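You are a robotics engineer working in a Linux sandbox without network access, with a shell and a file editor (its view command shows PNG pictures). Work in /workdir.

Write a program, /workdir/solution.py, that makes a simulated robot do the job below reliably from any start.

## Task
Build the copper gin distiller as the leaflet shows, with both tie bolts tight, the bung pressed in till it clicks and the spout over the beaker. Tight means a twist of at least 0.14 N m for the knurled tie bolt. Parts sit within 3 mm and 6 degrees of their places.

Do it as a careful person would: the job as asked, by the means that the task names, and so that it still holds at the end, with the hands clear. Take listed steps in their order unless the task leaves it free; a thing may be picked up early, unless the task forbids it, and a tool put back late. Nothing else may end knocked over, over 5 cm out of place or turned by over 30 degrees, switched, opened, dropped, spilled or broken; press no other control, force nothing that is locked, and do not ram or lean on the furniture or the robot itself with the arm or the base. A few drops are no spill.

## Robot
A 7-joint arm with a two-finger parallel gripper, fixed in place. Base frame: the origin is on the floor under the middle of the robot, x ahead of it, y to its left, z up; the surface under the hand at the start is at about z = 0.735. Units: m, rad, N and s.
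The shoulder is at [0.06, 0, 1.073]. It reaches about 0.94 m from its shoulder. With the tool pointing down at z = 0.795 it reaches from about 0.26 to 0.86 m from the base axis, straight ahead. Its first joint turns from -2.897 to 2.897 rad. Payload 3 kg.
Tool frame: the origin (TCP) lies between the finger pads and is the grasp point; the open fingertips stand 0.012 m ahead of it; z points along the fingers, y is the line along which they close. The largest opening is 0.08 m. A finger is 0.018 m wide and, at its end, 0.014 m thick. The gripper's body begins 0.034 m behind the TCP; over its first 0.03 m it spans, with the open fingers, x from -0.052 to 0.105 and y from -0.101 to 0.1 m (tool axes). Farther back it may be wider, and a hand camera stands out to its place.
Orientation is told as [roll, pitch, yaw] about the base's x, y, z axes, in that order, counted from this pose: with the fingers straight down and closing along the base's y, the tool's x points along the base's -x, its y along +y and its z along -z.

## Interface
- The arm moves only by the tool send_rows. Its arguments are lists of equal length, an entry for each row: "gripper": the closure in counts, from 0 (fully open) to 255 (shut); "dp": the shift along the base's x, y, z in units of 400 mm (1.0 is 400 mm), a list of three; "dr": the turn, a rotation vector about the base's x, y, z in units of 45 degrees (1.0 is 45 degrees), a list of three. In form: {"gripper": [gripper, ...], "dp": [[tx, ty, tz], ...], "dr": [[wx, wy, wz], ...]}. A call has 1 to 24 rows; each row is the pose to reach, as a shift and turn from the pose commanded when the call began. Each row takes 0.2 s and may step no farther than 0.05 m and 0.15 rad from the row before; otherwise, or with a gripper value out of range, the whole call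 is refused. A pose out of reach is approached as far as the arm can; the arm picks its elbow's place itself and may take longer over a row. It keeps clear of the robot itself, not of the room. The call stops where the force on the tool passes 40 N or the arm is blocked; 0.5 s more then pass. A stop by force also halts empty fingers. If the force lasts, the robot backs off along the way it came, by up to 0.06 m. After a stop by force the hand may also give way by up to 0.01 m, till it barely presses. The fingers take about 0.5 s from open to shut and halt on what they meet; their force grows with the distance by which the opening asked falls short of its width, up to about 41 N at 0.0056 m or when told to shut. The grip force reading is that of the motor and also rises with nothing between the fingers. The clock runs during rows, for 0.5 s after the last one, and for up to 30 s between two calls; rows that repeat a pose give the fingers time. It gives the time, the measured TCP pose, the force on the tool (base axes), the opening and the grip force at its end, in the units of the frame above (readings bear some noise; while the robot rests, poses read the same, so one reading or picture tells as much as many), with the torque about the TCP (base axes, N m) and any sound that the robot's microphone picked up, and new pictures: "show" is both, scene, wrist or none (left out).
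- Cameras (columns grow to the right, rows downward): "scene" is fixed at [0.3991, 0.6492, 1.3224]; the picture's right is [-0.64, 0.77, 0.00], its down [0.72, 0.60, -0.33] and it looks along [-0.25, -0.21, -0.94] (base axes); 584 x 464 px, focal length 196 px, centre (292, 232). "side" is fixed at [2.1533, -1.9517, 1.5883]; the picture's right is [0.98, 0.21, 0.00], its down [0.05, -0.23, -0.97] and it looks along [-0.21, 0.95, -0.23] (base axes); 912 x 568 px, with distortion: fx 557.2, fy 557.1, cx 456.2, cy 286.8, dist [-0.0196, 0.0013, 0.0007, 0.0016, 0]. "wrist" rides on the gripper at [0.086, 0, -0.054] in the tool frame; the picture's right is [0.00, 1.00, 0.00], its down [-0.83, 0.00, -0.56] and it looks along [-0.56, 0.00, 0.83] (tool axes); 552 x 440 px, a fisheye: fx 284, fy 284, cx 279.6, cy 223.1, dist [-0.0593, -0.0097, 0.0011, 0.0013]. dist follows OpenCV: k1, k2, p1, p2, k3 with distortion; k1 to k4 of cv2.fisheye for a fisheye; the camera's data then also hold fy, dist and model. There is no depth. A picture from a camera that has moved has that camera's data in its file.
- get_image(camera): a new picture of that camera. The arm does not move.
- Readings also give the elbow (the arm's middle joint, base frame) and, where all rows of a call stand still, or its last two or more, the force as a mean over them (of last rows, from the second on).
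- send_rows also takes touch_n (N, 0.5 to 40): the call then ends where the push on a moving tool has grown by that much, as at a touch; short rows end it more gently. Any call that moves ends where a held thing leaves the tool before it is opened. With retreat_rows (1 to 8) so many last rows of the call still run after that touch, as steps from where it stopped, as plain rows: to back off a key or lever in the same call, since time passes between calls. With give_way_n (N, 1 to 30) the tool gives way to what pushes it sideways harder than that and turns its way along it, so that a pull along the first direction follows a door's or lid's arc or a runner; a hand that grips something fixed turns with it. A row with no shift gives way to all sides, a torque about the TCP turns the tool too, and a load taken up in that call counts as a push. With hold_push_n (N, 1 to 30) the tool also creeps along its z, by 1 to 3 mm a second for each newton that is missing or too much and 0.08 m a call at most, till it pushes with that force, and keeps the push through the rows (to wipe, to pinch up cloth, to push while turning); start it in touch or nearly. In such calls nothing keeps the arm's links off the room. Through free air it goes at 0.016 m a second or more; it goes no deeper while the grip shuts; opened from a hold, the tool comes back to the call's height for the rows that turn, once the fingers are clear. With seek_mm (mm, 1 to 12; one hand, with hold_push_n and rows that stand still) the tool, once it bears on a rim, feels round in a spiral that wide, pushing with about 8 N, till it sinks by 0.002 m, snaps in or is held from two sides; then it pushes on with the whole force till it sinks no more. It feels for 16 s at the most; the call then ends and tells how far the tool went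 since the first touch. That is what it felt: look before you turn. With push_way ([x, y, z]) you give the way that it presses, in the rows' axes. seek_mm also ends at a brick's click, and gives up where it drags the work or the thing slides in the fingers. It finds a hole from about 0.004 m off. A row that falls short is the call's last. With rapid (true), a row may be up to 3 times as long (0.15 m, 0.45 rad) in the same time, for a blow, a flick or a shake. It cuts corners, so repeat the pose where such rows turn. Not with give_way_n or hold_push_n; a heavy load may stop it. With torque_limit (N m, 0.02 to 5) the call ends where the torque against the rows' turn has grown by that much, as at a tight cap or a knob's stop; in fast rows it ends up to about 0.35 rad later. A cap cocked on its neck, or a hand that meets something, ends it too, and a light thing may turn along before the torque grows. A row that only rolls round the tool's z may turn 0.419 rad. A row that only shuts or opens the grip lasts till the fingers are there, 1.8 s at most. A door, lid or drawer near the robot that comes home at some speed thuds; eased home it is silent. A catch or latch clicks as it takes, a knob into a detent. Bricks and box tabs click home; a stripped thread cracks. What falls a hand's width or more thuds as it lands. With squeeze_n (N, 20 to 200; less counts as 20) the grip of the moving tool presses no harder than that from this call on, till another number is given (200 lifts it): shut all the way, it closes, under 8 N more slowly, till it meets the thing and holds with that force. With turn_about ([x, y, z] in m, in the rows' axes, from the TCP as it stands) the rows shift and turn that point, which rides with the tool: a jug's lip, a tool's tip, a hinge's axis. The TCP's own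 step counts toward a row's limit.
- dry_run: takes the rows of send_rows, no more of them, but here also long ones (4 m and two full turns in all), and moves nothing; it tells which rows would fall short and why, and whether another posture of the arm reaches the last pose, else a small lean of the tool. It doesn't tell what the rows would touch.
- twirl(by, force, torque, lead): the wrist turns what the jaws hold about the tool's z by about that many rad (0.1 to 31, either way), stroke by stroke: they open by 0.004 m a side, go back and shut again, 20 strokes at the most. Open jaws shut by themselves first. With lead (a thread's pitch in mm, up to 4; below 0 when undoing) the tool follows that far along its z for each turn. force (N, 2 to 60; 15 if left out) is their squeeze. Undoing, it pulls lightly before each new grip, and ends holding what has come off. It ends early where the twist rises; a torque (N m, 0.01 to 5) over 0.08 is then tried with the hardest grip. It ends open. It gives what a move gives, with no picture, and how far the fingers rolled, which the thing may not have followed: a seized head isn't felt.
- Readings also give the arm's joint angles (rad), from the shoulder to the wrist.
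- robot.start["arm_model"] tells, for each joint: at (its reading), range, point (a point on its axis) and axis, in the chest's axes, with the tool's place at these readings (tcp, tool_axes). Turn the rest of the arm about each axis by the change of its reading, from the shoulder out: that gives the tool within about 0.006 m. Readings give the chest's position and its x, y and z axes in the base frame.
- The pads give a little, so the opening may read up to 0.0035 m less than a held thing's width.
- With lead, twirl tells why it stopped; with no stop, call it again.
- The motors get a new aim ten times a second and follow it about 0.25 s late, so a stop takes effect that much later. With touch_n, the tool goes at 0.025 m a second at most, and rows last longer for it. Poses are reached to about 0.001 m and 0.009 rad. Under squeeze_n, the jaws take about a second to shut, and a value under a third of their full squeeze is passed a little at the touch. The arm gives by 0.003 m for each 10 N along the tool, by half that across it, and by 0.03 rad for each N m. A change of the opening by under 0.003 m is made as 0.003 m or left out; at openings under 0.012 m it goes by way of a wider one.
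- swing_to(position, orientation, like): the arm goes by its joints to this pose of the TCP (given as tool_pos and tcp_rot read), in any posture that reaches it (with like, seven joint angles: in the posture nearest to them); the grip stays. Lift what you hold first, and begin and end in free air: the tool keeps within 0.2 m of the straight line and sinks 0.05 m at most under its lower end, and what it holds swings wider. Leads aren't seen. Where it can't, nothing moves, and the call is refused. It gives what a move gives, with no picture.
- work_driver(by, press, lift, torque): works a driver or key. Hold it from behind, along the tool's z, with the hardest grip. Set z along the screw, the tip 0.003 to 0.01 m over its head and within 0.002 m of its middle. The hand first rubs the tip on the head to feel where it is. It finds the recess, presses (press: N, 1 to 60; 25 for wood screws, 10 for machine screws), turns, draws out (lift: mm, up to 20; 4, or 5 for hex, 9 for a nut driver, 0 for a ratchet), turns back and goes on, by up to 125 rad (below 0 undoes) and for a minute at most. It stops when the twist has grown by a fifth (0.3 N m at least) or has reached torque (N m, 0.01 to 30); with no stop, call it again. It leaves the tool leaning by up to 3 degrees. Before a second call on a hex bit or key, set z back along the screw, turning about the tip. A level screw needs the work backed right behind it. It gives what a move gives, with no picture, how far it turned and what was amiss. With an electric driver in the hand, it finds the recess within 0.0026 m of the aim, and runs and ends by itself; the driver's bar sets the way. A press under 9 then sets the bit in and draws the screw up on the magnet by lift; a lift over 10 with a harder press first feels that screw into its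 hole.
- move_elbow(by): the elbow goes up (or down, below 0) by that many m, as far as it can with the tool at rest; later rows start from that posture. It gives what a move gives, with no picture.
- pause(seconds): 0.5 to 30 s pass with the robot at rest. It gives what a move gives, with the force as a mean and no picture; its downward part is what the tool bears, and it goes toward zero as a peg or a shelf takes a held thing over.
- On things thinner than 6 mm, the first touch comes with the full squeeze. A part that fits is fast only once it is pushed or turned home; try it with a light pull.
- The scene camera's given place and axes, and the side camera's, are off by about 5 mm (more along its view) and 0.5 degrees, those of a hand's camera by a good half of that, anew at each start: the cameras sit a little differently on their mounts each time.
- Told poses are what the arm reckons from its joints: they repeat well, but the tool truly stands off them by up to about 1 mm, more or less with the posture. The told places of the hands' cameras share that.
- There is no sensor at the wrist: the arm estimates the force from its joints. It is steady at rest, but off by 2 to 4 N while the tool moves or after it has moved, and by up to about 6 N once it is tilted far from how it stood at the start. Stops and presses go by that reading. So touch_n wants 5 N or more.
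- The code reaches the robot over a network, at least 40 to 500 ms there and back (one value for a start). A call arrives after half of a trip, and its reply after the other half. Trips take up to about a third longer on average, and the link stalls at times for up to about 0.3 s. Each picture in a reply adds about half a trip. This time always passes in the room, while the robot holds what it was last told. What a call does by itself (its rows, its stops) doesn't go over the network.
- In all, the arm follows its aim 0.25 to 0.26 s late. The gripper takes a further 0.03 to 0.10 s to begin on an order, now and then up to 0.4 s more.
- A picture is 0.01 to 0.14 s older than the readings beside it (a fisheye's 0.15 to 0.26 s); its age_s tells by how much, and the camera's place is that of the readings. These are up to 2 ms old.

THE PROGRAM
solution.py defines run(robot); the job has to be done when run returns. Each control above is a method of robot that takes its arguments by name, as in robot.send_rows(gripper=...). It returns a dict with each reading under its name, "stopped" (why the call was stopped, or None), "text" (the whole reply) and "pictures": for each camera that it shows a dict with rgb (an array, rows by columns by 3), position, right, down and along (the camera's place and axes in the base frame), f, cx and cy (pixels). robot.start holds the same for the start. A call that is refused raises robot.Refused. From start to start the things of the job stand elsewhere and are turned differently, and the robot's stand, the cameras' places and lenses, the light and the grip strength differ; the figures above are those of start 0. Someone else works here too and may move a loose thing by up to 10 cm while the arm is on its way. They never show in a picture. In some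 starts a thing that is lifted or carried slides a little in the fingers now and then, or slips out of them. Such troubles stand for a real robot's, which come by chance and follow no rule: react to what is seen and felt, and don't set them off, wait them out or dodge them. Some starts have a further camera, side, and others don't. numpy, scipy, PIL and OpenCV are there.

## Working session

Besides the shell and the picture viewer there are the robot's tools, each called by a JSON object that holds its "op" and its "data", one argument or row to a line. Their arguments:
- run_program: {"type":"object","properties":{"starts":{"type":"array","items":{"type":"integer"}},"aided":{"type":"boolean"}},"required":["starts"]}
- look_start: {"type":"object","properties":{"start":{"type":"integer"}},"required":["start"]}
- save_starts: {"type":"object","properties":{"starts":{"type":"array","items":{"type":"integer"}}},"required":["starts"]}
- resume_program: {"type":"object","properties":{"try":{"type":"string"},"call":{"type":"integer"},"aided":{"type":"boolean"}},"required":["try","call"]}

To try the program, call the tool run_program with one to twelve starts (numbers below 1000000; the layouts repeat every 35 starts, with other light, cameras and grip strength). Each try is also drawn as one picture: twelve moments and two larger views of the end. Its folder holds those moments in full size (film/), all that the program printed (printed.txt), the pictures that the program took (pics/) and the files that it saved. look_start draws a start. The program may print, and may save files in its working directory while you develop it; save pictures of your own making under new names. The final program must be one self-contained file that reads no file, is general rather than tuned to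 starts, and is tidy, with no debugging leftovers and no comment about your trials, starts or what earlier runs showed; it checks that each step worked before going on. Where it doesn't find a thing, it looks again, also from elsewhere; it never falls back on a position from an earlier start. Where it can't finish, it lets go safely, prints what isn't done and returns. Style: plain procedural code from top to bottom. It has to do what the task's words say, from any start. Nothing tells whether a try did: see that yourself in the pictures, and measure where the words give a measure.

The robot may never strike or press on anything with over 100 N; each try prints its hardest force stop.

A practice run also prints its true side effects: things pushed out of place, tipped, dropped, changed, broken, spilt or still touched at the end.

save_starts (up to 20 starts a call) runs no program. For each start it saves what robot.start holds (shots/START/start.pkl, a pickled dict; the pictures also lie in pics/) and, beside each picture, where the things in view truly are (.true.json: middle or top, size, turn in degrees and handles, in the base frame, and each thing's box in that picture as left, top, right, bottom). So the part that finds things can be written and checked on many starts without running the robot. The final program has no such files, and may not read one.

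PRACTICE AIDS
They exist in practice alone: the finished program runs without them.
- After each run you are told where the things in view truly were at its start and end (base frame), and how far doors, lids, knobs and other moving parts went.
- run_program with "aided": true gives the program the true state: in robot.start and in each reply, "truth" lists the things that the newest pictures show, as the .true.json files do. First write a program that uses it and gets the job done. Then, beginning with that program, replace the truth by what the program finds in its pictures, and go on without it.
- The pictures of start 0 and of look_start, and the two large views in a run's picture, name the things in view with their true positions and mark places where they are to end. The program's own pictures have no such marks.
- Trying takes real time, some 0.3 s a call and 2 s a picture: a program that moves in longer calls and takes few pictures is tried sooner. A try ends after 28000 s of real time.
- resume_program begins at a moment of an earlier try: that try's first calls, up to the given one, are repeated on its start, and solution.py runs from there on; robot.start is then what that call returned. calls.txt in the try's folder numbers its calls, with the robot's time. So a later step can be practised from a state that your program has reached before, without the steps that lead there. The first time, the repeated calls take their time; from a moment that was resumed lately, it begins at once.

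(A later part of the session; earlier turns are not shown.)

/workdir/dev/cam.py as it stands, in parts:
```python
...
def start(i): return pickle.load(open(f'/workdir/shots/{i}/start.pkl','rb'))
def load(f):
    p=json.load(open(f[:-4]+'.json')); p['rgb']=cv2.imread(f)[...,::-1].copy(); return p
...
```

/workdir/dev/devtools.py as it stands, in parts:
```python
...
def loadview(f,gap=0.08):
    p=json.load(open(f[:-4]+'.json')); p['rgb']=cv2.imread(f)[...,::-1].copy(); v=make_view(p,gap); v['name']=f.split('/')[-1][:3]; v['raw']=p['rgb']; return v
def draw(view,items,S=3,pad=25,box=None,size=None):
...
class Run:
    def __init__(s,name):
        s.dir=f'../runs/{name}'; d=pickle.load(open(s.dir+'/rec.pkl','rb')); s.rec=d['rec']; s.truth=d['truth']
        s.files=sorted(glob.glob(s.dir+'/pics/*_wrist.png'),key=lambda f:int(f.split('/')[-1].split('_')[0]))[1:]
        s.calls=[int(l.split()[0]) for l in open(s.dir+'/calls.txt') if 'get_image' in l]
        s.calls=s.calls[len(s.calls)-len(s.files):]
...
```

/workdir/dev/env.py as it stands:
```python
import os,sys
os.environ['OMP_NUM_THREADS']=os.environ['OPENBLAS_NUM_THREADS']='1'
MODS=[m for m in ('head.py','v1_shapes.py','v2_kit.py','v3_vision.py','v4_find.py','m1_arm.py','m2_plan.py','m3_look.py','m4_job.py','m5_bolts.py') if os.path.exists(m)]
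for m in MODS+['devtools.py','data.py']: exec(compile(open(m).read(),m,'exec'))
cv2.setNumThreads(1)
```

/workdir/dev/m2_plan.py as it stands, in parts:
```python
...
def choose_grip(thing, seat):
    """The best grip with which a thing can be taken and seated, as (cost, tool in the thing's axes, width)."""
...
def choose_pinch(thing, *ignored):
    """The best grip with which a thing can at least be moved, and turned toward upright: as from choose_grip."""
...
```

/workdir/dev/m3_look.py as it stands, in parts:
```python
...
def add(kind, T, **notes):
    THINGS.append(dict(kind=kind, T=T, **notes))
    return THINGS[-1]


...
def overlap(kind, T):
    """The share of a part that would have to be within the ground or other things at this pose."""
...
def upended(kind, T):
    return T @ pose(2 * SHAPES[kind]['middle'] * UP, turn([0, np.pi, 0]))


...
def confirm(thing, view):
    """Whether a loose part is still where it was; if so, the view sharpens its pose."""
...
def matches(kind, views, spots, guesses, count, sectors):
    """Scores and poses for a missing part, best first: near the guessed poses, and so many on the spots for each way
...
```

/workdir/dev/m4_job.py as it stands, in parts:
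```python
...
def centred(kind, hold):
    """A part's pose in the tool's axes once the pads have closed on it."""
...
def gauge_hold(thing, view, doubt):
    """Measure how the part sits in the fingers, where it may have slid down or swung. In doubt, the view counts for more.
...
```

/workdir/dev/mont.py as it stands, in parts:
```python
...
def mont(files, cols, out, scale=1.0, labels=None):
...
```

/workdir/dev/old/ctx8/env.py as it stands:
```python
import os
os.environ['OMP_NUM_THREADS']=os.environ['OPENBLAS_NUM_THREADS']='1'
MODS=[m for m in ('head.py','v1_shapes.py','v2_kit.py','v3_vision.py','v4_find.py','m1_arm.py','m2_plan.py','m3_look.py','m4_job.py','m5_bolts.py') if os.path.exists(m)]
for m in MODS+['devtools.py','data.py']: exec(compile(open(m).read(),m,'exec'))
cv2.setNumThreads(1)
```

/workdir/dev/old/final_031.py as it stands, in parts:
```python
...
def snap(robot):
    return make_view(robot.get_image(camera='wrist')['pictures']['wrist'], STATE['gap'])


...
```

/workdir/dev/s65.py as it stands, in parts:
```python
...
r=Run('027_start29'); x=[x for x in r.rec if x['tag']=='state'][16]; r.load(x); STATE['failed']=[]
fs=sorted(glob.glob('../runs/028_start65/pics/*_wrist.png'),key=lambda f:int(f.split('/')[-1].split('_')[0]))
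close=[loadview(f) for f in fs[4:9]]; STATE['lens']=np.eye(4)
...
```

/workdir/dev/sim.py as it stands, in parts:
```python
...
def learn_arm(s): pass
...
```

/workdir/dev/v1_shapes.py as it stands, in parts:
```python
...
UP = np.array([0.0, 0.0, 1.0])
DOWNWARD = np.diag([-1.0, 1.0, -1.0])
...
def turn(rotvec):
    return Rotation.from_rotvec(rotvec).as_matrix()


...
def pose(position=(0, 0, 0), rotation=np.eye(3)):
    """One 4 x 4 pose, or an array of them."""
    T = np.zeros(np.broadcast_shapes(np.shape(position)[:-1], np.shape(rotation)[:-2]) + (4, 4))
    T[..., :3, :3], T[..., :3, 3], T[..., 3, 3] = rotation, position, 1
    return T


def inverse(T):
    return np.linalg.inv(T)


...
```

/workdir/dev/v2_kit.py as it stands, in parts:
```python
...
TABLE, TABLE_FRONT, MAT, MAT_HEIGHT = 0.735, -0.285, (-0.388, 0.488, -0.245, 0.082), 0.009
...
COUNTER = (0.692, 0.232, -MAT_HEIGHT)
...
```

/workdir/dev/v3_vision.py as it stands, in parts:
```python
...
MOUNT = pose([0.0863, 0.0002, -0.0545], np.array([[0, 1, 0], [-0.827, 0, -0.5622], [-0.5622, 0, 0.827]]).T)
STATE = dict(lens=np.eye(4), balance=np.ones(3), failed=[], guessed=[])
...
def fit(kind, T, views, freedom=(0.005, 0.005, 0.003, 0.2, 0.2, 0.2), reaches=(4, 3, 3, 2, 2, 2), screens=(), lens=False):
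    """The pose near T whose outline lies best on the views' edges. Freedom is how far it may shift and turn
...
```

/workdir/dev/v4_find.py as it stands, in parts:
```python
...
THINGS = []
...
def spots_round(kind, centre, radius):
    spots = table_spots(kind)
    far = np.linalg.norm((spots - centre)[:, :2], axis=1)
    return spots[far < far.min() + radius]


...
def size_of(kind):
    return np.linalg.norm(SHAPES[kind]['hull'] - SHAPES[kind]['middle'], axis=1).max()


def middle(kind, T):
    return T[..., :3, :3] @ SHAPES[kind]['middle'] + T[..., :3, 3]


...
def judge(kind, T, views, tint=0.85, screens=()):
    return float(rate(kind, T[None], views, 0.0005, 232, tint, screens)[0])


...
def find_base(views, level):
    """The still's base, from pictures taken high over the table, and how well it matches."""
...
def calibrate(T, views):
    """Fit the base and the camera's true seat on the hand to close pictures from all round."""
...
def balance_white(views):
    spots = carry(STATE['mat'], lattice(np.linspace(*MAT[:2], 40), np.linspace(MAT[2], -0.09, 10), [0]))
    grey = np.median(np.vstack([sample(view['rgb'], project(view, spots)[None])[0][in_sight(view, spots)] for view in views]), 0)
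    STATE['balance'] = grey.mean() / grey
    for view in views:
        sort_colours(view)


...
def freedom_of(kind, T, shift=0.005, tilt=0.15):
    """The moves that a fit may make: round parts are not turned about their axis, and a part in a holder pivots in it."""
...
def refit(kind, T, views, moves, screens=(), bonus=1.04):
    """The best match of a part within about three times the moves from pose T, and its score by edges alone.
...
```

{"op": "run_program", "data": {
  "starts": [86,87,93,92,80,91]
}}

```text
start 86: the program ran to its end; ended at 2170 s after 918 calls; force stops 0; side effects: none; picture: runs/031_start86/film.png
truly, at the start (base frame, m): bubble plate middle [0.565, 0.335, 0.754], turned 7.0 degrees; bubble cap middle [0.361, 0.357, 0.752], turned 50.0 degrees; sight glass middle [0.493, 0.465, 0.758], turned 171.0 degrees; bubble plate middle [0.233, 0.351, 0.756], turned 44.0 degrees; bubble cap middle [0.458, 0.533, 0.752], turned 92.0 degrees; sight glass middle [0.466, 0.351, 0.758], turned -77.0 degrees; bubble plate middle [0.287, 0.105, 0.756], turned -75.0 degrees; bubble cap middle [0.328, 0.415, 0.752], turned -90.0 degrees; sight glass middle [0.328, 0.495, 0.758], turned -90.0 degrees; botanical chamber middle [0.508, -0.045, 0.764], turned -90.0 degrees; botanical basket middle [0.418, -0.04, 0.757], turned -90.0 degrees; distiller head middle [0.447, -0.359, 0.757], turned 77.0 degrees; condenser middle [0.416, -0.217, 0.831], turned 101.0 degrees; swan neck pipe middle [0.348, -0.115, 0.773], turned -90.0 degrees; dial thermometer middle [0.274, -0.092, 0.762], turned -150.0 degrees; receiving beaker middle [0.289, 0.006, 0.771], turned 86.0 degrees
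truly, at the end (base frame, m): bubble plate middle [0.473, 0.193, 0.84], turned -3.0 degrees; bubble cap middle [0.472, 0.194, 0.849], turned -1.0 degrees; sight glass middle [0.473, 0.193, 0.851], turned 113.0 degrees; bubble plate middle [0.473, 0.193, 0.873], turned 19.0 degrees; bubble cap middle [0.472, 0.193, 0.914], turned 102.0 degrees; sight glass middle [0.473, 0.192, 0.884], turned -107.0 degrees; bubble plate middle [0.473, 0.193, 0.905], turned -78.0 degrees; bubble cap middle [0.472, 0.194, 0.882], turned -120.0 degrees; sight glass middle [0.472, 0.193, 0.917], turned -100.0 degrees; botanical chamber middle [0.473, 0.192, 0.947], turned -70.0 degrees; botanical basket middle [0.473, 0.194, 0.947], turned -55.0 degrees; distiller head middle [0.473, 0.192, 0.985], turned 90.0 degrees; condenser middle [0.462, 0.067, 0.92], turned -88.0 degrees; swan neck pipe middle [0.473, 0.13, 1.022], turned -90.0 degrees; dial thermometer middle [0.446, 0.233, 0.84], turned 23.0 degrees; receiving beaker middle [0.42, 0.067, 0.785], turned -60.0 degrees
Looking for the thermometer again.
Looking for the plate again.
The still is built.

start 87: the program ran to its end; ended at 3755 s after 1324 calls; force stops 0; side effects: none; picture: runs/031_start87/film.png
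truly, at the start (base frame, m): bubble plate middle [0.348, 0.663, 0.754], turned 121.0 degrees; bubble cap middle [0.146, 0.598, 0.752], turned -34.0 degrees; sight glass middle [0.175, 0.747, 0.758], turned -101.0 degrees; bubble plate middle [0.251, 0.37, 0.756], turned -4.0 degrees; bubble cap middle [0.235, 0.685, 0.752], turned -156.0 degrees; sight glass middle [0.122, 0.681, 0.758], turned -45.0 degrees; bubble plate middle [0.332, 0.285, 0.756], turned -123.0 degrees; bubble cap middle [0.115, 0.561, 0.752], turned -45.0 degrees; sight glass middle [0.059, 0.617, 0.758], turned -45.0 degrees; botanical chamber middle [0.598, 0.387, 0.764], turned -51.0 degrees; botanical basket middle [0.501, 0.303, 0.757], turned -45.0 degrees; distiller head middle [0.61, 0.278, 0.766], turned -45.0 degrees; condenser middle [0.525, 0.109, 0.831], turned -152.0 degrees; swan neck pipe middle [0.504, 0.2, 0.773], turned -45.0 degrees; dial thermometer middle [0.458, 0.088, 0.762], turned 62.0 degrees; receiving beaker middle [0.394, 0.234, 0.771], turned -70.0 degrees
truly, at the end (base frame, m): bubble plate middle [0.375, 0.507, 0.906], turned 134.0 degrees; sight glass middle [0.375, 0.507, 0.884], turned -80.0 degrees; bubble plate middle [0.375, 0.506, 0.84], turned -40.0 degrees; sight glass middle [0.375, 0.506, 0.851], turned -85.0 degrees; bubble plate middle [0.375, 0.507, 0.873], turned -74.0 degrees; sight glass middle [0.375, 0.507, 0.917], turned -71.0 degrees; botanical chamber middle [0.375, 0.506, 0.947], turned -7.0 degrees; botanical basket middle [0.373, 0.507, 0.947], turned -133.0 degrees; distiller head middle [0.375, 0.505, 0.985], turned -45.0 degrees; condenser middle [0.455, 0.408, 0.92], turned -46.0 degrees; swan neck pipe middle [0.419,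 0.461, 1.022], turned -45.0 degrees; dial thermometer middle [0.327, 0.514, 0.84], turned 102.0 degrees; receiving beaker middle [0.427, 0.381, 0.785], turned 87.0 degrees; knurled tie bolt middle [0.343, 0.473, 0.907], turned 143.0 degrees; knurled tie bolt middle [0.408, 0.538, 0.907], turned 8.0 degrees; filler bung middle [0.366, 0.552, 0.836], turned 134.0 degrees
Looking for the pipe again.
Looking for the pipe again.
Looking for the pipe again.
Looking for the pipe again.
Looking for the pipe again.
Looking for the pipe again.
Looking for the pipe again.
Looking for the pipe again.
Looking for the pipe again.
Looking for the pipe again.
The still is built.

start 93: the program ran to its end; ended at 733 s after 329 calls; force stops 0; side effects: none; picture: runs/031_start93/film.png
truly, at the start (base frame, m): bubble plate middle [0.724, 0.121, 0.747], turned -7.0 degrees; bubble cap middle [0.374, 0.401, 0.752], turned -80.0 degrees; sight glass middle [0.533, 0.545, 0.758], turned -100.0 degrees; bubble plate middle [0.358, 0.138, 0.756], turned -26.0 degrees; bubble cap middle [0.359, 0.549, 0.752], turned 135.0 degrees; sight glass middle [0.617, 0.47, 0.758], turned 72.0 degrees; bubble plate middle [0.34, 0.304, 0.756], turned 63.0 degrees; bubble cap middle [0.428, 0.465, 0.752], turned -90.0 degrees; sight glass middle [0.428, 0.545, 0.758], turned -90.0 degrees; botanical chamber middle [0.608, 0.005, 0.764], turned -90.0 degrees; botanical basket middle [0.518, 0.01, 0.757], turned -90.0 degrees; distiller head middle [0.371, -0.183, 0.766], turned -141.0 degrees; condenser middle [0.51, -0.312, 0.822], turned -55.0 degrees; swan neck pipe middle [0.448, -0.065, 0.773], turned -90.0 degrees; dial thermometer middle [0.471, -0.224, 0.762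], turned -121.0 degrees; receiving beaker middle [0.449, 0.075, 0.771], turned -167.0 degrees
truly, at the end (base frame, m): bubble plate middle [0.724, 0.121, 0.747], turned -7.0 degrees; bubble cap middle [0.374, 0.401, 0.752], turned -80.0 degrees; sight glass middle [0.533, 0.545, 0.758], turned -100.0 degrees; bubble plate middle [0.358, 0.138, 0.756], turned -26.0 degrees; bubble cap middle [0.359, 0.549, 0.752], turned 135.0 degrees; sight glass middle [0.617, 0.47, 0.758], turned 72.0 degrees; bubble plate middle [0.34, 0.304, 0.756], turned 63.0 degrees; bubble cap middle [0.428, 0.465, 0.752], turned -90.0 degrees; sight glass middle [0.428, 0.545, 0.758], turned -90.0 degrees; botanical chamber middle [0.608, 0.005, 0.764], turned -90.0 degrees; botanical basket middle [0.518, 0.01, 0.757], turned -90.0 degrees; distiller head middle [0.371, -0.183, 0.766], turned -141.0 degrees; condenser middle [0.51, -0.312, 0.822], turned -55.0 degrees; swan neck pipe middle [0.448, -0.065, 0.773], turned -90.0 degrees; dial thermometer middle [0.546, 0.28, 0.84], turned -56.0 degrees; receiving beaker middle [0.522, 0.115, 0.785], turned -2.0 degrees
Looking for the bung again.
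Looking for the bung again.
Not done: bung, plate, cap, glass, plate, cap, glass, plate, cap, glass, chamber, basket, head, bolt, bolt, condenser, pipe.

start 92: the program ran to its end; ended at 2091 s after 792 calls; force stops 0; side effects: none; picture: runs/031_start92/film.png
truly, at the start (base frame, m): bubble plate middle [0.766, 0.22, 0.747], turned -137.0 degrees; bubble cap middle [0.541, 0.57, 0.752], turned 5.0 degrees; sight glass middle [0.658, 0.545, 0.758], turned -90.0 degrees; bubble plate middle [0.392, 0.53, 0.756], turned -139.0 degrees; bubble cap middle [0.562, 0.442, 0.752], turned -159.0 degrees; sight glass middle [0.582, 0.627, 0.758], turned 11.0 degrees; bubble plate middle [0.432, 0.36, 0.756], turned 143.0 degrees; bubble cap middle [0.478, 0.465, 0.752], turned -90.0 degrees; sight glass middle [0.478, 0.545, 0.758], turned -90.0 degrees; botanical chamber middle [0.742, -0.058, 0.755], turned 96.0 degrees; botanical basket middle [0.482, 0.143, 0.757], turned -110.0 degrees; distiller head middle [0.628, -0.085, 0.766], turned -90.0 degrees; condenser middle [0.607, -0.275, 0.822], turned -28.0 degrees; swan neck pipe middle [0.498, -0.065, 0.773], turned -90.0 degrees; dial thermometer middle [0.408, -0.133, 0.762], turned -167.0 degrees; receiving beaker middle [0.38, 0.254, 0.771], turned 176.0 degrees
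truly, at the end (base frame, m): bubble plate middle [0.622, 0.244, 0.906], turned -72.0 degrees; sight glass middle [0.622, 0.243, 0.884], turned -115.0 degrees; bubble plate middle [0.622, 0.243, 0.873], turned -168.0 degrees; sight glass middle [0.622, 0.243, 0.917], turned -9.0 degrees; bubble plate middle [0.623, 0.242, 0.84], turned 128.0 degrees; sight glass middle [0.622, 0.242, 0.851], turned -129.0 degrees; botanical chamber middle [0.622, 0.242, 0.947], turned 120.0 degrees; botanical basket middle [0.622, 0.244, 0.947], turned -90.0 degrees; distiller head middle [0.622, 0.242, 0.985], turned -90.0 degrees; condenser middle [0.611, 0.116, 0.92], turned -92.0 degrees; swan neck pipe middle [0.622, 0.179, 1.022], turned -90.0 degrees; dial thermometer middle [0.595, 0.282, 0.84], turned -122.0 degrees; receiving beaker middle [0.57, 0.117, 0.785], turned -60.0 degrees; knurled tie bolt middle [0.577, 0.242, 0.907], turned 154.0 degrees; knurled tie bolt middle [0.669, 0.242, 0.907], turned 23.0 degrees; filler bung middle [0.649, 0.281, 0.836], turned -99.0 degrees
The still is built.

start 80: the program ran to its end; ended at 2141 s after 860 calls; force stops 0; side effects: none; picture: runs/031_start80/film.png
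truly, at the start (base frame, m): bubble plate middle [0.722, 0.361, 0.76], turned -134.0 degrees; bubble cap middle [0.66, 0.591, 0.747], turned 36.0 degrees; sight glass middle [0.594, 0.417, 0.758], turned 11.0 degrees; bubble plate middle [0.439, 0.457, 0.756], turned 60.0 degrees; bubble cap middle [0.506, 0.551, 0.752], turned -61.0 degrees; sight glass middle [0.695, 0.503, 0.758], turned -77.0 degrees; bubble plate middle [0.549, 0.336, 0.762], turned 176.0 degrees; bubble cap middle [0.528, 0.415, 0.752], turned -90.0 degrees; sight glass middle [0.528, 0.495, 0.758], turned -90.0 degrees; botanical chamber middle [0.708, -0.045, 0.764], turned -90.0 degrees; botanical basket middle [0.448, 0.255, 0.757], turned -125.0 degrees; distiller head middle [0.678, -0.135, 0.766], turned -90.0 degrees; condenser middle [0.583, -0.277, 0.831], turned 84.0 degrees; swan neck pipe middle [0.548, -0.115, 0.773], turned -90.0 degrees; dial thermometer middle [0.463, -0.236, 0.762], turned -16.0 degrees; receiving beaker middle [0.541, 0.135, 0.771], turned -38.0 degrees
truly, at the end (base frame, m): bubble plate middle [0.673, 0.19, 0.84], turned -179.0 degrees; sight glass middle [0.673, 0.191, 0.851], turned -48.0 degrees; bubble plate middle [0.672, 0.192, 0.906], turned 59.0 degrees; sight glass middle [0.673, 0.191, 0.917], turned -102.0 degrees; bubble plate middle [0.673, 0.191, 0.873], turned 176.0 degrees; sight glass middle [0.673, 0.191, 0.884], turned -145.0 degrees; botanical chamber middle [0.672, 0.191, 0.947], turned -47.0 degrees; botanical basket middle [0.671, 0.191, 0.947], turned 70.0 degrees; distiller head middle [0.672, 0.19, 0.985], turned -90.0 degrees; condenser middle [0.661, 0.065, 0.92], turned -89.0 degrees; swan neck pipe middle [0.673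, 0.127, 1.022], turned -90.0 degrees; dial thermometer middle [0.646, 0.231, 0.84], turned -6.0 degrees; receiving beaker middle [0.62, 0.067, 0.785], turned -54.0 degrees; knurled tie bolt middle [0.627, 0.19, 0.907], turned 114.0 degrees; knurled tie bolt middle [0.719, 0.19, 0.907], turned -22.0 degrees; filler bung middle [0.7, 0.23, 0.836], turned -161.0 degrees
The still is built.

start 91: the program ran to its end; ended at 2533 s after 1038 calls; force stops 0; side effects: none; picture: runs/031_start91/film.png
truly, at the start (base frame, m): bubble plate middle [0.646, -0.183, 0.76], turned -38.0 degrees; bubble cap middle [0.729, 0.08, 0.752], turned -39.0 degrees; sight glass middle [0.759, -0.022, 0.758], turned 124.0 degrees; bubble plate middle [0.315, -0.199, 0.756], turned 10.0 degrees; bubble cap middle [0.832, 0.041, 0.743], turned 132.0 degrees; sight glass middle [0.614, -0.051, 0.758], turned 20.0 degrees; bubble plate middle [0.397, -0.01, 0.756], turned -169.0 degrees; bubble cap middle [0.561, 0.026, 0.752], turned -135.0 degrees; sight glass middle [0.617, 0.083, 0.758], turned -135.0 degrees; botanical chamber middle [0.468, -0.474, 0.755], turned 58.0 degrees; botanical basket middle [0.303, -0.359, 0.757], turned -135.0 degrees; distiller head middle [0.083, -0.584, 0.757], turned 23.0 degrees; condenser middle [0.079, -0.421, 0.831], turned -119.0 degrees; swan neck pipe middle [0.2, -0.363, 0.773], turned -135.0 degrees; dial thermometer middle [0.125, -0.356, 0.762], turned -167.0 degrees; receiving beaker middle [0.228, -0.229, 0.771], turned -122.0 degrees
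truly, at the end (base frame, m): bubble plate middle [0.506, -0.234, 0.84], turned 19.0 degrees; bubble cap middle [0.506, -0.234, 0.882], turned -69.0 degrees; sight glass middle [0.506, -0.234, 0.884], turned 95.0 degrees; bubble plate middle [0.507, -0.235, 0.873], turned 11.0 degrees; bubble cap middle [0.507, -0.233, 0.915], turned 1.0 degrees; sight glass middle [0.507, -0.234, 0.851], turned -101.0 degrees; bubble plate middle [0.506, -0.234, 0.906], turned 156.0 degrees; bubble cap middle [0.507, -0.233, 0.849], turned 165.0 degrees; sight glass middle [0.506, -0.234, 0.917], turned -170.0 degrees; botanical chamber middle [0.506, -0.234, 0.947], turned 91.0 degrees; botanical basket middle [0.506, -0.234, 0.947], turned -123.0 degrees; distiller head middle [0.507, -0.234, 0.985], turned 46.0 degrees; condenser middle [0.411, -0.315, 0.92], turned -135.0 degrees; swan neck pipe middle [0.463, -0.279, 1.022], turned -134.0 degrees; dial thermometer middle [0.515, -0.187, 0.84], turned -102.0 degrees; receiving beaker middle [0.382, -0.288, 0.785], turned 73.0 degrees
Looking for the cap again.
Looking for the cap again.
Looking for the bolt again.
The still is built.
```

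```bash
cd /workdir/dev; cat > tmp.py <<'EOF'
exec(open('env.py').read())
d='../runs/031_start93'
fs=sorted(glob.glob(d+'/pics/*_wrist.png'),key=lambda f:int(f.split('/')[-1].split('_')[0]))[1:]
calls=[int(l.split()[0]) for l in open(d+'/calls.txt') if 'get_image' in l]
print(len(fs),calls)
ims=[]
for f,c in list(zip(fs,calls))[18:66]:
    im=cv2.resize(cv2.imread(f)[20:380,90:470],None,fx=.45,fy=.45,interpolation=cv2.INTER_AREA).copy(); cv2.putText(im,f'    {c}',(3,15),0,.5,(0,0,255),1); ims.append(im)
mont(ims,10,'m1.png')
EOF
python tmp.py
```

```text
86 [3, 5, 7, 12, 15, 20, 24, 29, 32, 35, 38, 41, 44, 47, 51, 55, 58, 61, 66, 70, 75, 79, 84, 90, 94, 97, 104, 106, 111, 118, 121, 128, 130, 136, 140, 143, 151, 153, 158, 162, 166, 171, 175, 180, 185, 190, 193, 196, 199, 202, 206, 209, 212, 215, 219, 224, 228, 231, 234, 237, 240, 243, 246, 249, 252, 257, 262, 266, 270, 275, 279, 282, 285, 288, 291, 295, 298, 301, 306, 309, 312, 315, 319, 322, 325, 328]
```

View /workdir/dev/m1.png

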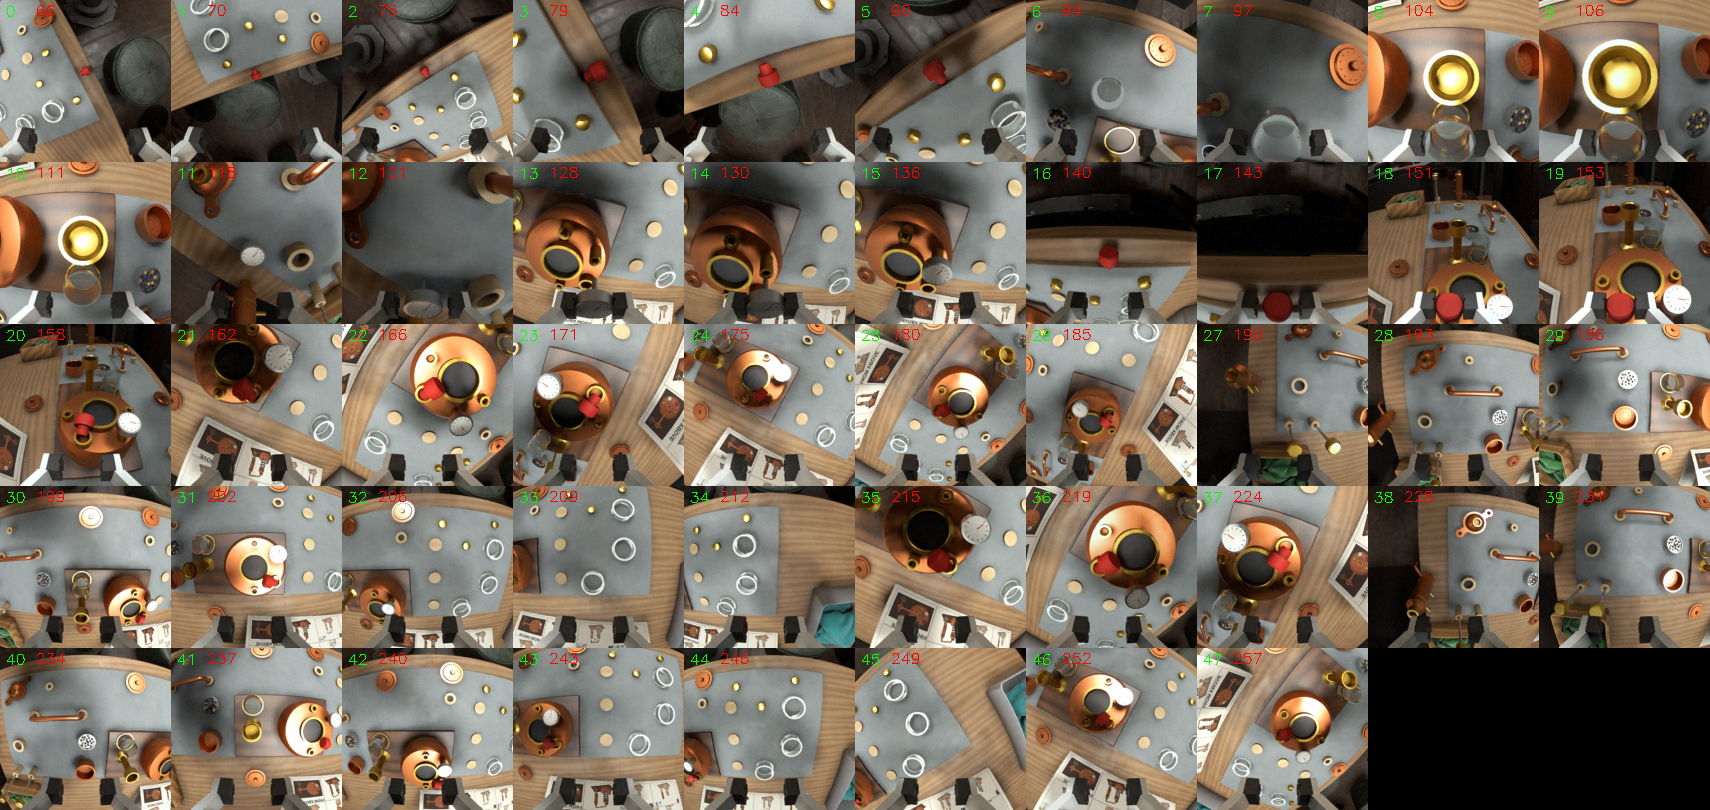

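```bash
cd /workdir/dev; cat > fl.py <<'EOF'
exec(open('env.py').read())
def report(*a): pass
class Final:
    def __init__(s,name):
        s.dir='../runs/'+name
        s.files=sorted(glob.glob(s.dir+'/pics/*_wrist.png'),key=lambda f:int(f.split('/')[-1].split('_')[0]))[1:]
        s.calls=[int(l.split()[0]) for l in open(s.dir+'/calls.txt') if 'get_image' in l]
    def view(s,c,gap=0.08): v=loadview(s.files[s.calls.index(c)],gap); v['call']=c; return v
    def setup(s):
        STATE['lens']=np.eye(4); STATE['balance']=np.ones(3); vs=[s.view(c) for c in s.calls[:18]]
        _,STATE['mat']=find_base(vs[:3],TABLE+MAT_HEIGHT); STATE['mat']=calibrate(STATE['mat'],vs[3:8])
        STATE['mat']=B=fit('base',STATE['mat'],vs,(0.01,0.01,0.01,0,0,0.05),(3,3)+(2,)*8,lens=True); balance_white(vs)
        THINGS[:]=[dict(kind='base',T=B),dict(kind='holders',T=B),dict(kind='counter',T=B@pose(COUNTER)),dict(kind='box',T=B@pose([.482,.2,-.009]))]
    def sheet(s,calls,n=10,f=.45,box=(90,20,470,380),out='m1.png'):
        ims=[]
        for c in calls:
            im=cv2.resize(cv2.imread(s.files[s.calls.index(c)])[box[1]:box[3],box[0]:box[2]],None,fx=f,fy=f,interpolation=cv2.INTER_AREA if f<1 else cv2.INTER_CUBIC).copy(); cv2.putText(im,f'    {c}',(3,15),0,.5,(0,0,255),1); ims.append(im)
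        mont(ims,n,out)
EOF
cat > tmp.py <<'EOF'
exec(open('fl.py').read())
r=Final('031_start93'); r.sheet([143,151,153,158,171],5,1.9,(190,170,370,380))
r=Final('031_start87'); print(r.calls[150:]); 
EOF
python tmp.py; sed -n 150,158p ../runs/031_start93/calls.txt; grep -n twirl ../runs/031_start87/calls.txt | tail -1; ls ../runs/031_start93/film
```

```text
[711, 720, 722, 724, 726, 738, 740, 747, 749, 751, 753, 765, 767, 774, 777, 784, 786, 789, 793, 798, 801, 808, 810, 814, 825, 833, 837, 842, 846, 850, 855, 859, 862, 870, 874, 879, 883, 887, 892, 899, 902, 909, 911, 915, 919, 923, 928, 931, 935, 940, 943, 947, 952, 956, 959, 964, 970, 973, 982, 988, 993, 998, 1002, 1006, 1011, 1019, 1022, 1032, 1041, 1045, 1050, 1053, 1058, 1064, 1071, 1074, 1082, 1090, 1094, 1099, 1102, 1106, 1111, 1117, 1120, 1133, 1137, 1142, 1145, 1149, 1155, 1162, 1165, 1174, 1183, 1188, 1193, 1196, 1200, 1205, 1211, 1214, 1222, 1230, 1234, 1239, 1243, 1248, 1253, 1258, 1261, 1270, 1278, 1282, 1287, 1291, 1295, 1300, 1305, 1308, 1315, 1317, 1322]
150 298.5 s send_rows
151 298.6 s get_image
152 301.1 s send_rows
153 301.2 s get_image
154 303.1 s send_rows
155 305.5 s send_rows
156 306.9 s send_rows
157 308.9 s send_rows
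158 309.1 s get_image
763:763 2102.2 s twirl
00_0s.png
01_29s.png
02_53s.png
03_77s.png
04_128s.png
05_178s.png
06_210s.png
07_262s.png
08_328s.png
09_443s.png
10_572s.png
11_733s.png
```

View /workdir/dev/m1.png

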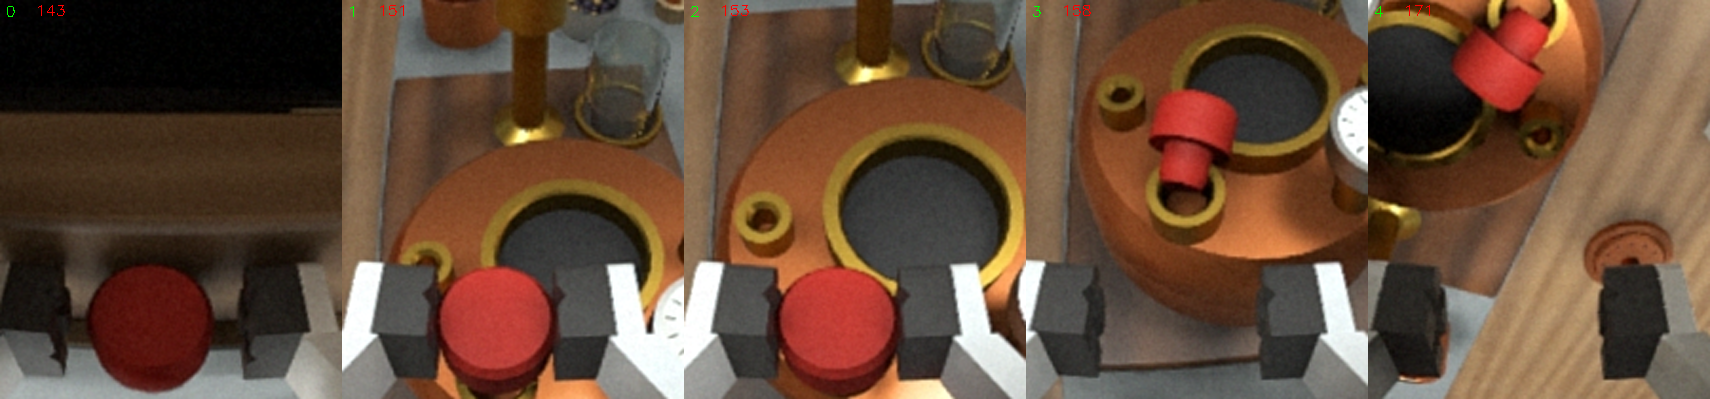

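```bash
cd /workdir/dev; cat > tmp.py <<'EOF'
exec(open('fl.py').read())
r=Final('031_start93'); r.setup(); I=inverse(STATE['mat']); pickle.dump((THINGS,STATE),open('s93.pkl','wb'))
def s(T): E=I@T; return f"{(E[:3,3]*1000).round(1)} z {E[:3,2].round(2)} tilt {np.degrees(np.arccos(E[2,2])):.1f}"
vs=[r.view(c) for c in (79,84,90)]
tool=lambda c:r.view(c)['told']@inverse(MOUNT)
f=matches('bung',vs,spots_round('bung',tool(143)[:3,3],0.02),[],2,4)
for sc,T in f[:3]: print(round(sc,2),s(T))
t=add('bung',f[0][1],views=vs)
for c in (140,143): print(confirm(t,r.view(c,0.034)),round(t['score'],2),s(t['T']))
ims=[draw(v,[('bung',t['T'])],size=250) for v in vs[:2]+[r.view(140,.034),r.view(143,.034)]]
t['hold']=centred('bung',inverse(tool(143))@t['T']); print(t['hold'].round(3))
for c in (143,151,153,158): print(c,'tool',s(tool(c)))
for c in (151,153):
    STATE['tool']=tool(c); v=r.view(c,0.0226); print('pre',s(STATE['tool']@t['hold'])); gauge_hold(t,v,c==151); print(round(t['score'],2),s(t['T'])); ims.append(draw(v,[('bung',t['T'])],size=250))
    sc,T=refit('bung',t['T'],[v],freedom_of('bung',t['T'],0.002,0.15)); print('free',round(sc,2),s(T))
mont(ims,6,'m1.png')
EOF
python tmp.py
```

```text
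0.53 [-251.9 -251.     3.2] z [ 0.01 -1.   -0.  ] tilt 90.1
0.53 [-251.8 -250.9    3.2] z [ 0.01 -1.   -0.  ] tilt 90.0
0.53 [-251.8 -250.9    3.3] z [ 0.01 -1.   -0.01] tilt 90.4
True 0.7 [-252.  -251.     3.2] z [ 0.01 -1.   -0.01] tilt 90.4
True 0.75 [-252.1 -251.2    3.5] z [ 0.01 -1.    0.  ] tilt 90.0
[[-0.001 -0.182  0.983 -0.023]
 [-1.     0.005  0.    -0.   ]
 [-0.005 -0.983 -0.182  0.009]
 [ 0.     0.     0.     1.   ]]
143 tool [-252.2 -275.7    7.8] z [-0.    0.18 -0.98] tilt 169.5
151 tool [-45.8  25.9 143.2] z [ 0.98 -0.08 -0.18] tilt 100.4
153 tool [-44.7  27.6 126.9] z [ 0.95 -0.08 -0.29] tilt 107.0
158 tool [-92.1  31.1 130.7] z [ 0.95 -0.08 -0.3 ] tilt 107.4
pre [-41.4  25.8 118.7] z [-0.   -0.01  1.  ] tilt 0.4
0.78 [-41.8  25.7 117.8] z [ 0.   -0.01  1.  ] tilt 0.5
free 0.77 [-41.8  25.8 117.5] z [ 0.   -0.01  1.  ] tilt 0.8
pre [-43.6  27.4 101.3] z [ 0.12 -0.01  0.99] tilt 6.8
0.8 [-43.7  27.2 101.2] z [ 0.12 -0.01  0.99] tilt 6.8
free 0.81 [-43.8  27.1 101.4] z [ 0.12 -0.01  0.99] tilt 6.8
```

View /workdir/dev/m1.png

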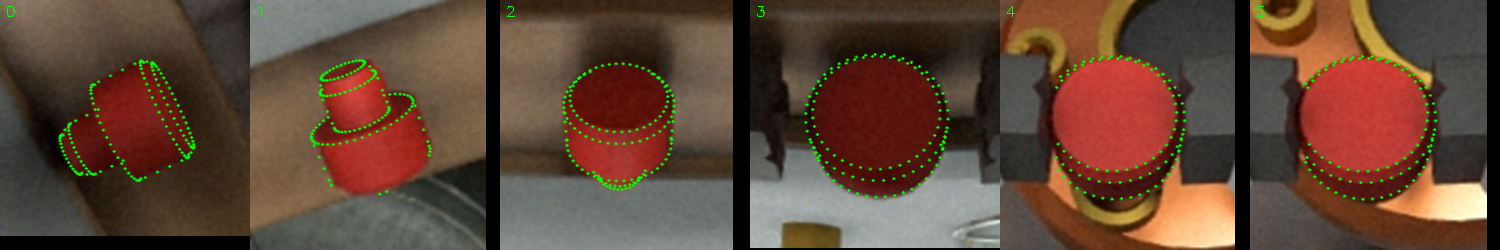

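```bash
cd /workdir/dev; cat > tmp.py <<'EOF'
exec(open('fl.py').read())
r=Final('031_start93'); a,b=pickle.load(open('s93.pkl','rb')); THINGS[:]=a; STATE.update(b); I=inverse(STATE['mat'])
def s(T): E=I@T; return f"{(E[:3,3]*1000).round(1)} z {E[:3,2].round(2)} tilt {np.degrees(np.arccos(E[2,2])):.1f}"
tool=lambda c:r.view(c)['told']@inverse(MOUNT)
A=STATE['mat']@pose([-.0398,.0269,.0968]); B=STATE['mat']@pose([-.0437,.0272,.1012],turn([0,.119,0])); ims=[]
for c in (151,153):
    v=r.view(c,0.0226); box=(235,300,325,385)
    ims.append(draw(v,[],S=4,box=box))
    for T in (A,B):
        T=tool(c)@inverse(tool(153))@T; print(c,round(judge('bung',T,[v],0),2),(inverse(tool(c))@T@[0,0,.019,1]).round(4)); ims.append(draw(v,[('bung',T)],S=4,box=box))
ims.append(np.clip(draw(r.view(143,.034),[],S=4,box=box)*2.2,0,255).astype(np.uint8))
mont(ims[:3]+ims[6:],4,'m1.png')
EOF
python tmp.py
```

```text
151 0.74 [-0.0092  0.0003  0.0079  1.    ]
151 0.79 [-0.0056  0.0001  0.0051  1.    ]
153 0.7 [-0.0092  0.0003  0.0079  1.    ]
153 0.81 [-0.0056  0.0001  0.0051  1.    ]
```

View /workdir/dev/m1.png

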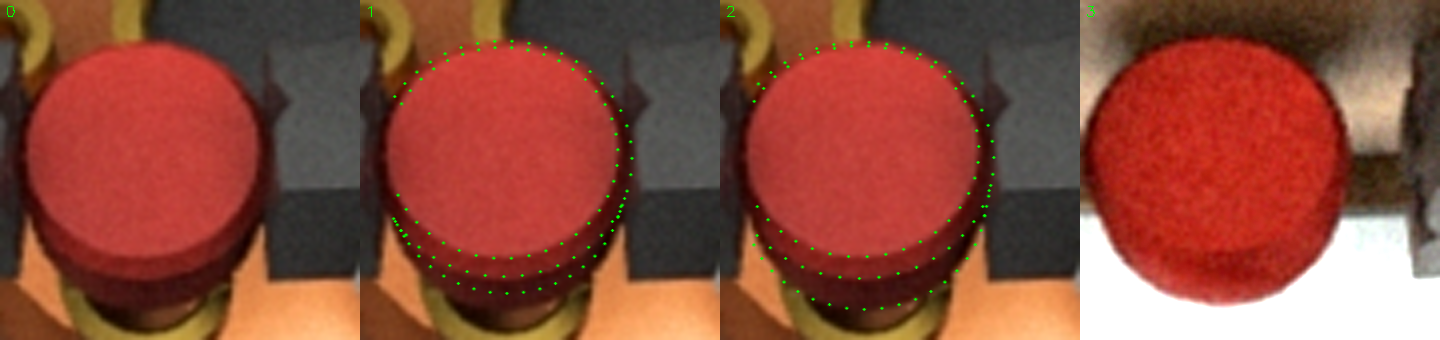

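```bash
cd /workdir/dev; cat > tmp.py <<'EOF'
exec(open('fl.py').read())
r=Final('031_start93'); a,b=pickle.load(open('s93.pkl','rb')); THINGS[:]=a; STATE.update(b); I=inverse(STATE['mat']); B=STATE['mat']
learn_arm(pickle.load(open('../shots/23/start.pkl','rb')))
add('thermometer',B@pose([-.0398,-.0269,.078]),placed=True); add('beaker',B@pose([.125,-.052,.014]),placed=True)
def s(T): E=I@T; return f"{(E[:3,3]*1000).round(1)} z {E[:3,2].round(2)} tilt {np.degrees(np.arccos(E[2,2])):.1f}"
seat=B@pose([-.0398,.0269,.0868])
vs=[r.view(c,.031) for c in (175,180,185)]
f=matches('bung',vs,spots_round('bung',seat[:3,3],0.2),[seat],6,1)
for sc,T in f[:3]: print('coarse',round(sc,2),s(T))
T0=f[0][1]
vs=[r.view(c,.031) for c in (215,219,224)]
for up in (0,0.007,0.014,0.021):
    t0=time.time(); f=matches('bung',vs,spots_round('bung',middle('bung',T0),0.008+0.5*size_of('bung'))+up*UP,[T0,upended('bung',T0)],2,4)
    for sc,T in f[:2]: print(up,round(sc,2),s(T),round(overlap('bung',T),2),round(time.time()-t0))
    t=add('bung',f[0][1]); print(choose_grip(t,seat)[0],choose_pinch(t)[0]); THINGS.pop()
r=Final('031_start87'); r.sheet([c for c in r.calls if 795<c<1012 and c not in (846,850,855,883,887,892,919,923,928,943,947)],10,.45)
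EOF
python tmp.py
```

```text
coarse 0.13 [-30.9  23.5  79.3] z [0.29 0.02 0.96] tilt 16.7
coarse 0.13 [-30.7  21.4  79.5] z [0.3  0.12 0.95] tilt 18.6
coarse 0.12 [-29.8  26.4  79.2] z [ 0.22 -0.14  0.97] tilt 14.9
0 0.16 [-29.7  24.2  78.4] z [ 0.21 -0.03  0.98] tilt 12.3 0.17 10
0 0.15 [-28.2  24.5  78.2] z [ 0.12 -0.03  0.99] tilt 7.0 0.21 10
1.6297529915197615 2.3320937029057514
0.007 0.16 [-29.7  24.2  78.4] z [ 0.21 -0.03  0.98] tilt 12.3 0.17 9
0.007 0.15 [-27.8  26.4  78.6] z [ 0.11 -0.13  0.99] tilt 9.7 0.16 9
1.6297529915197615 2.3320937029057514
0.014 0.29 [-41.6  28.2  94.8] z [ 0.93 -0.29  0.25] tilt 75.7 0.03 10
0.014 0.29 [-41.6  28.3  94.7] z [ 0.92 -0.29  0.25] tilt 75.5 0.02 10
3.6547054719898773 4.818416057348793
0.021 0.29 [-41.3  28.6  94.5] z [ 0.91 -0.3   0.27] tilt 74.4 0.02 11
0.021 0.27 [-41.6  28.4  94.6] z [ 0.92 -0.3   0.25] tilt 75.4 0.03 11
3.544635626825711 4.739060390099404
```

View /workdir/dev/m1.png

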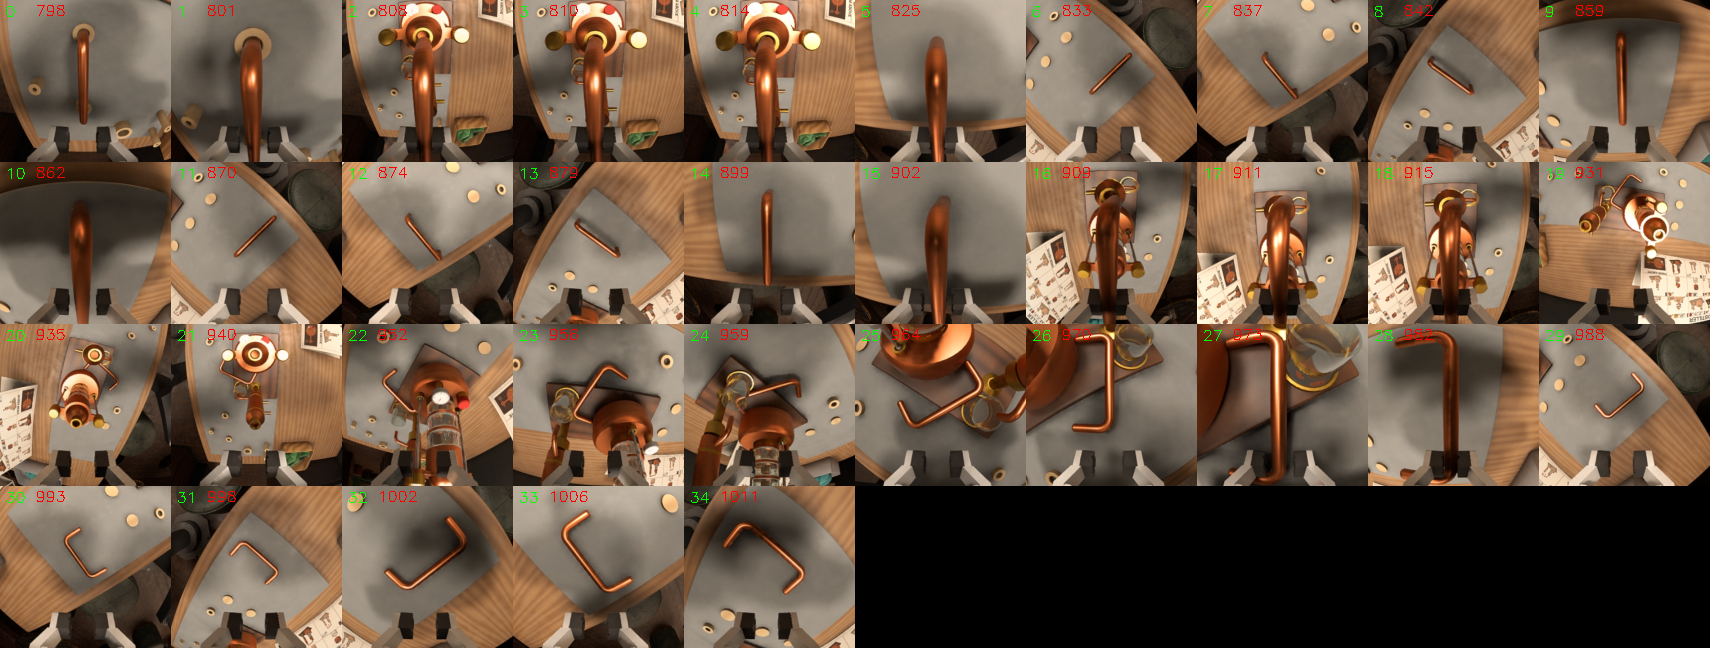

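```bash
cd /workdir/dev; sed -n '806,822p;860,868p;907,919p' ../runs/031_start87/calls.txt | awk '{printf "%s:%s%s ",$1,$2,substr($4,1,2)}'; echo; cat > tmp.py <<'EOF'
exec(open('fl.py').read())
r=Final('031_start87'); r.setup(); I=inverse(STATE['mat']); B=STATE['mat']; pickle.dump((THINGS,STATE),open('s87.pkl','wb'))
def s(T): E=I@T; return f"{(E[:3,3]*1000).round(1)} rot {np.degrees(Rotation.from_matrix(E[:3,:3]).as_euler('xyz')).round(1)}"
tool=lambda c:r.view(c)['told']@inverse(MOUNT)
for c in (798,801,808,810,814,899,902,909,911,915,1305,1308,1315,1317,1322): print(c,'tool',s(tool(c)@pose(rotation=DOWNWARD)))
r.sheet([801,808,810,814,902,909,911,915,1308,1317],5,1.5,(170,40,390,380))
EOF
python tmp.py
```

```text
806:2197.0se 807:2198.5se 808:2198.9ge 809:2203.8se 810:2204.2ge 811:2208.3se 812:2212.0se 813:2214.2se 814:2214.6ge 815:2218.8se 816:2222.7se 817:2225.0se 818:2226.8se 819:2228.2se 820:2243.0se 821:2246.5se 822:2248.6sw 860:2365.9se 861:2368.4se 862:2368.8ge 863:2371.2se 864:2372.9se 865:2374.6se 866:2375.9se 867:2377.7se 868:2380.6se 907:2491.8se 908:2493.3se 909:2493.8ge 910:2497.6se 911:2498.0ge 912:2501.5se 913:2504.3se 914:2506.0se 915:2506.4ge 916:2510.2se 917:2512.6se 918:2514.1se 919:2514.5ge 
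798 tool [ 304.4 -124.8  122.9] rot [-0.  -0.3  0.2]
801 tool [ 305.8 -124.5   53.5] rot [-0.2  0.4 -0.3]
808 tool [ 61.3   0.7 342.4] rot [-0.  -0.2 -1.1]
810 tool [ 60.2  -0.4 323.2] rot [ 0.1 -0.2 -0.6]
814 tool [ 59.9  -0.3 319.2] rot [-0.6 -0.4 -0.1]
899 tool [-297.  -161.1  122. ] rot [ -3.9  -0.1 -89.6]
902 tool [-302.5 -161.4   51.4] rot [ -6.1  -0.3 -89.9]
909 tool [ 59.4   0.3 342.7] rot [ -0.1  -0.7 179.5]
911 tool [ 59.8  -0.3 324.1] rot [ -0.1  11.  178.4]
915 tool [ 59.6   0.1 324. ] rot [  1.1   6.5 179.4]
1305 tool [-302.2 -158.8  122.6] rot [  0.    0.  149.4]
1308 tool [-301.5 -159.8   51.9] rot [  0.6  -0.3 149.4]
1315 tool [ 60.7  -0.7 343.7] rot [   0.2   -0.2 -179.8]
1317 tool [ 61.3  -0.6 322.7] rot [ -0.7   3.  179.2]
1322 tool [ 61.3  -0.6 347.8] rot [ -1.7   3.  179.6]
```

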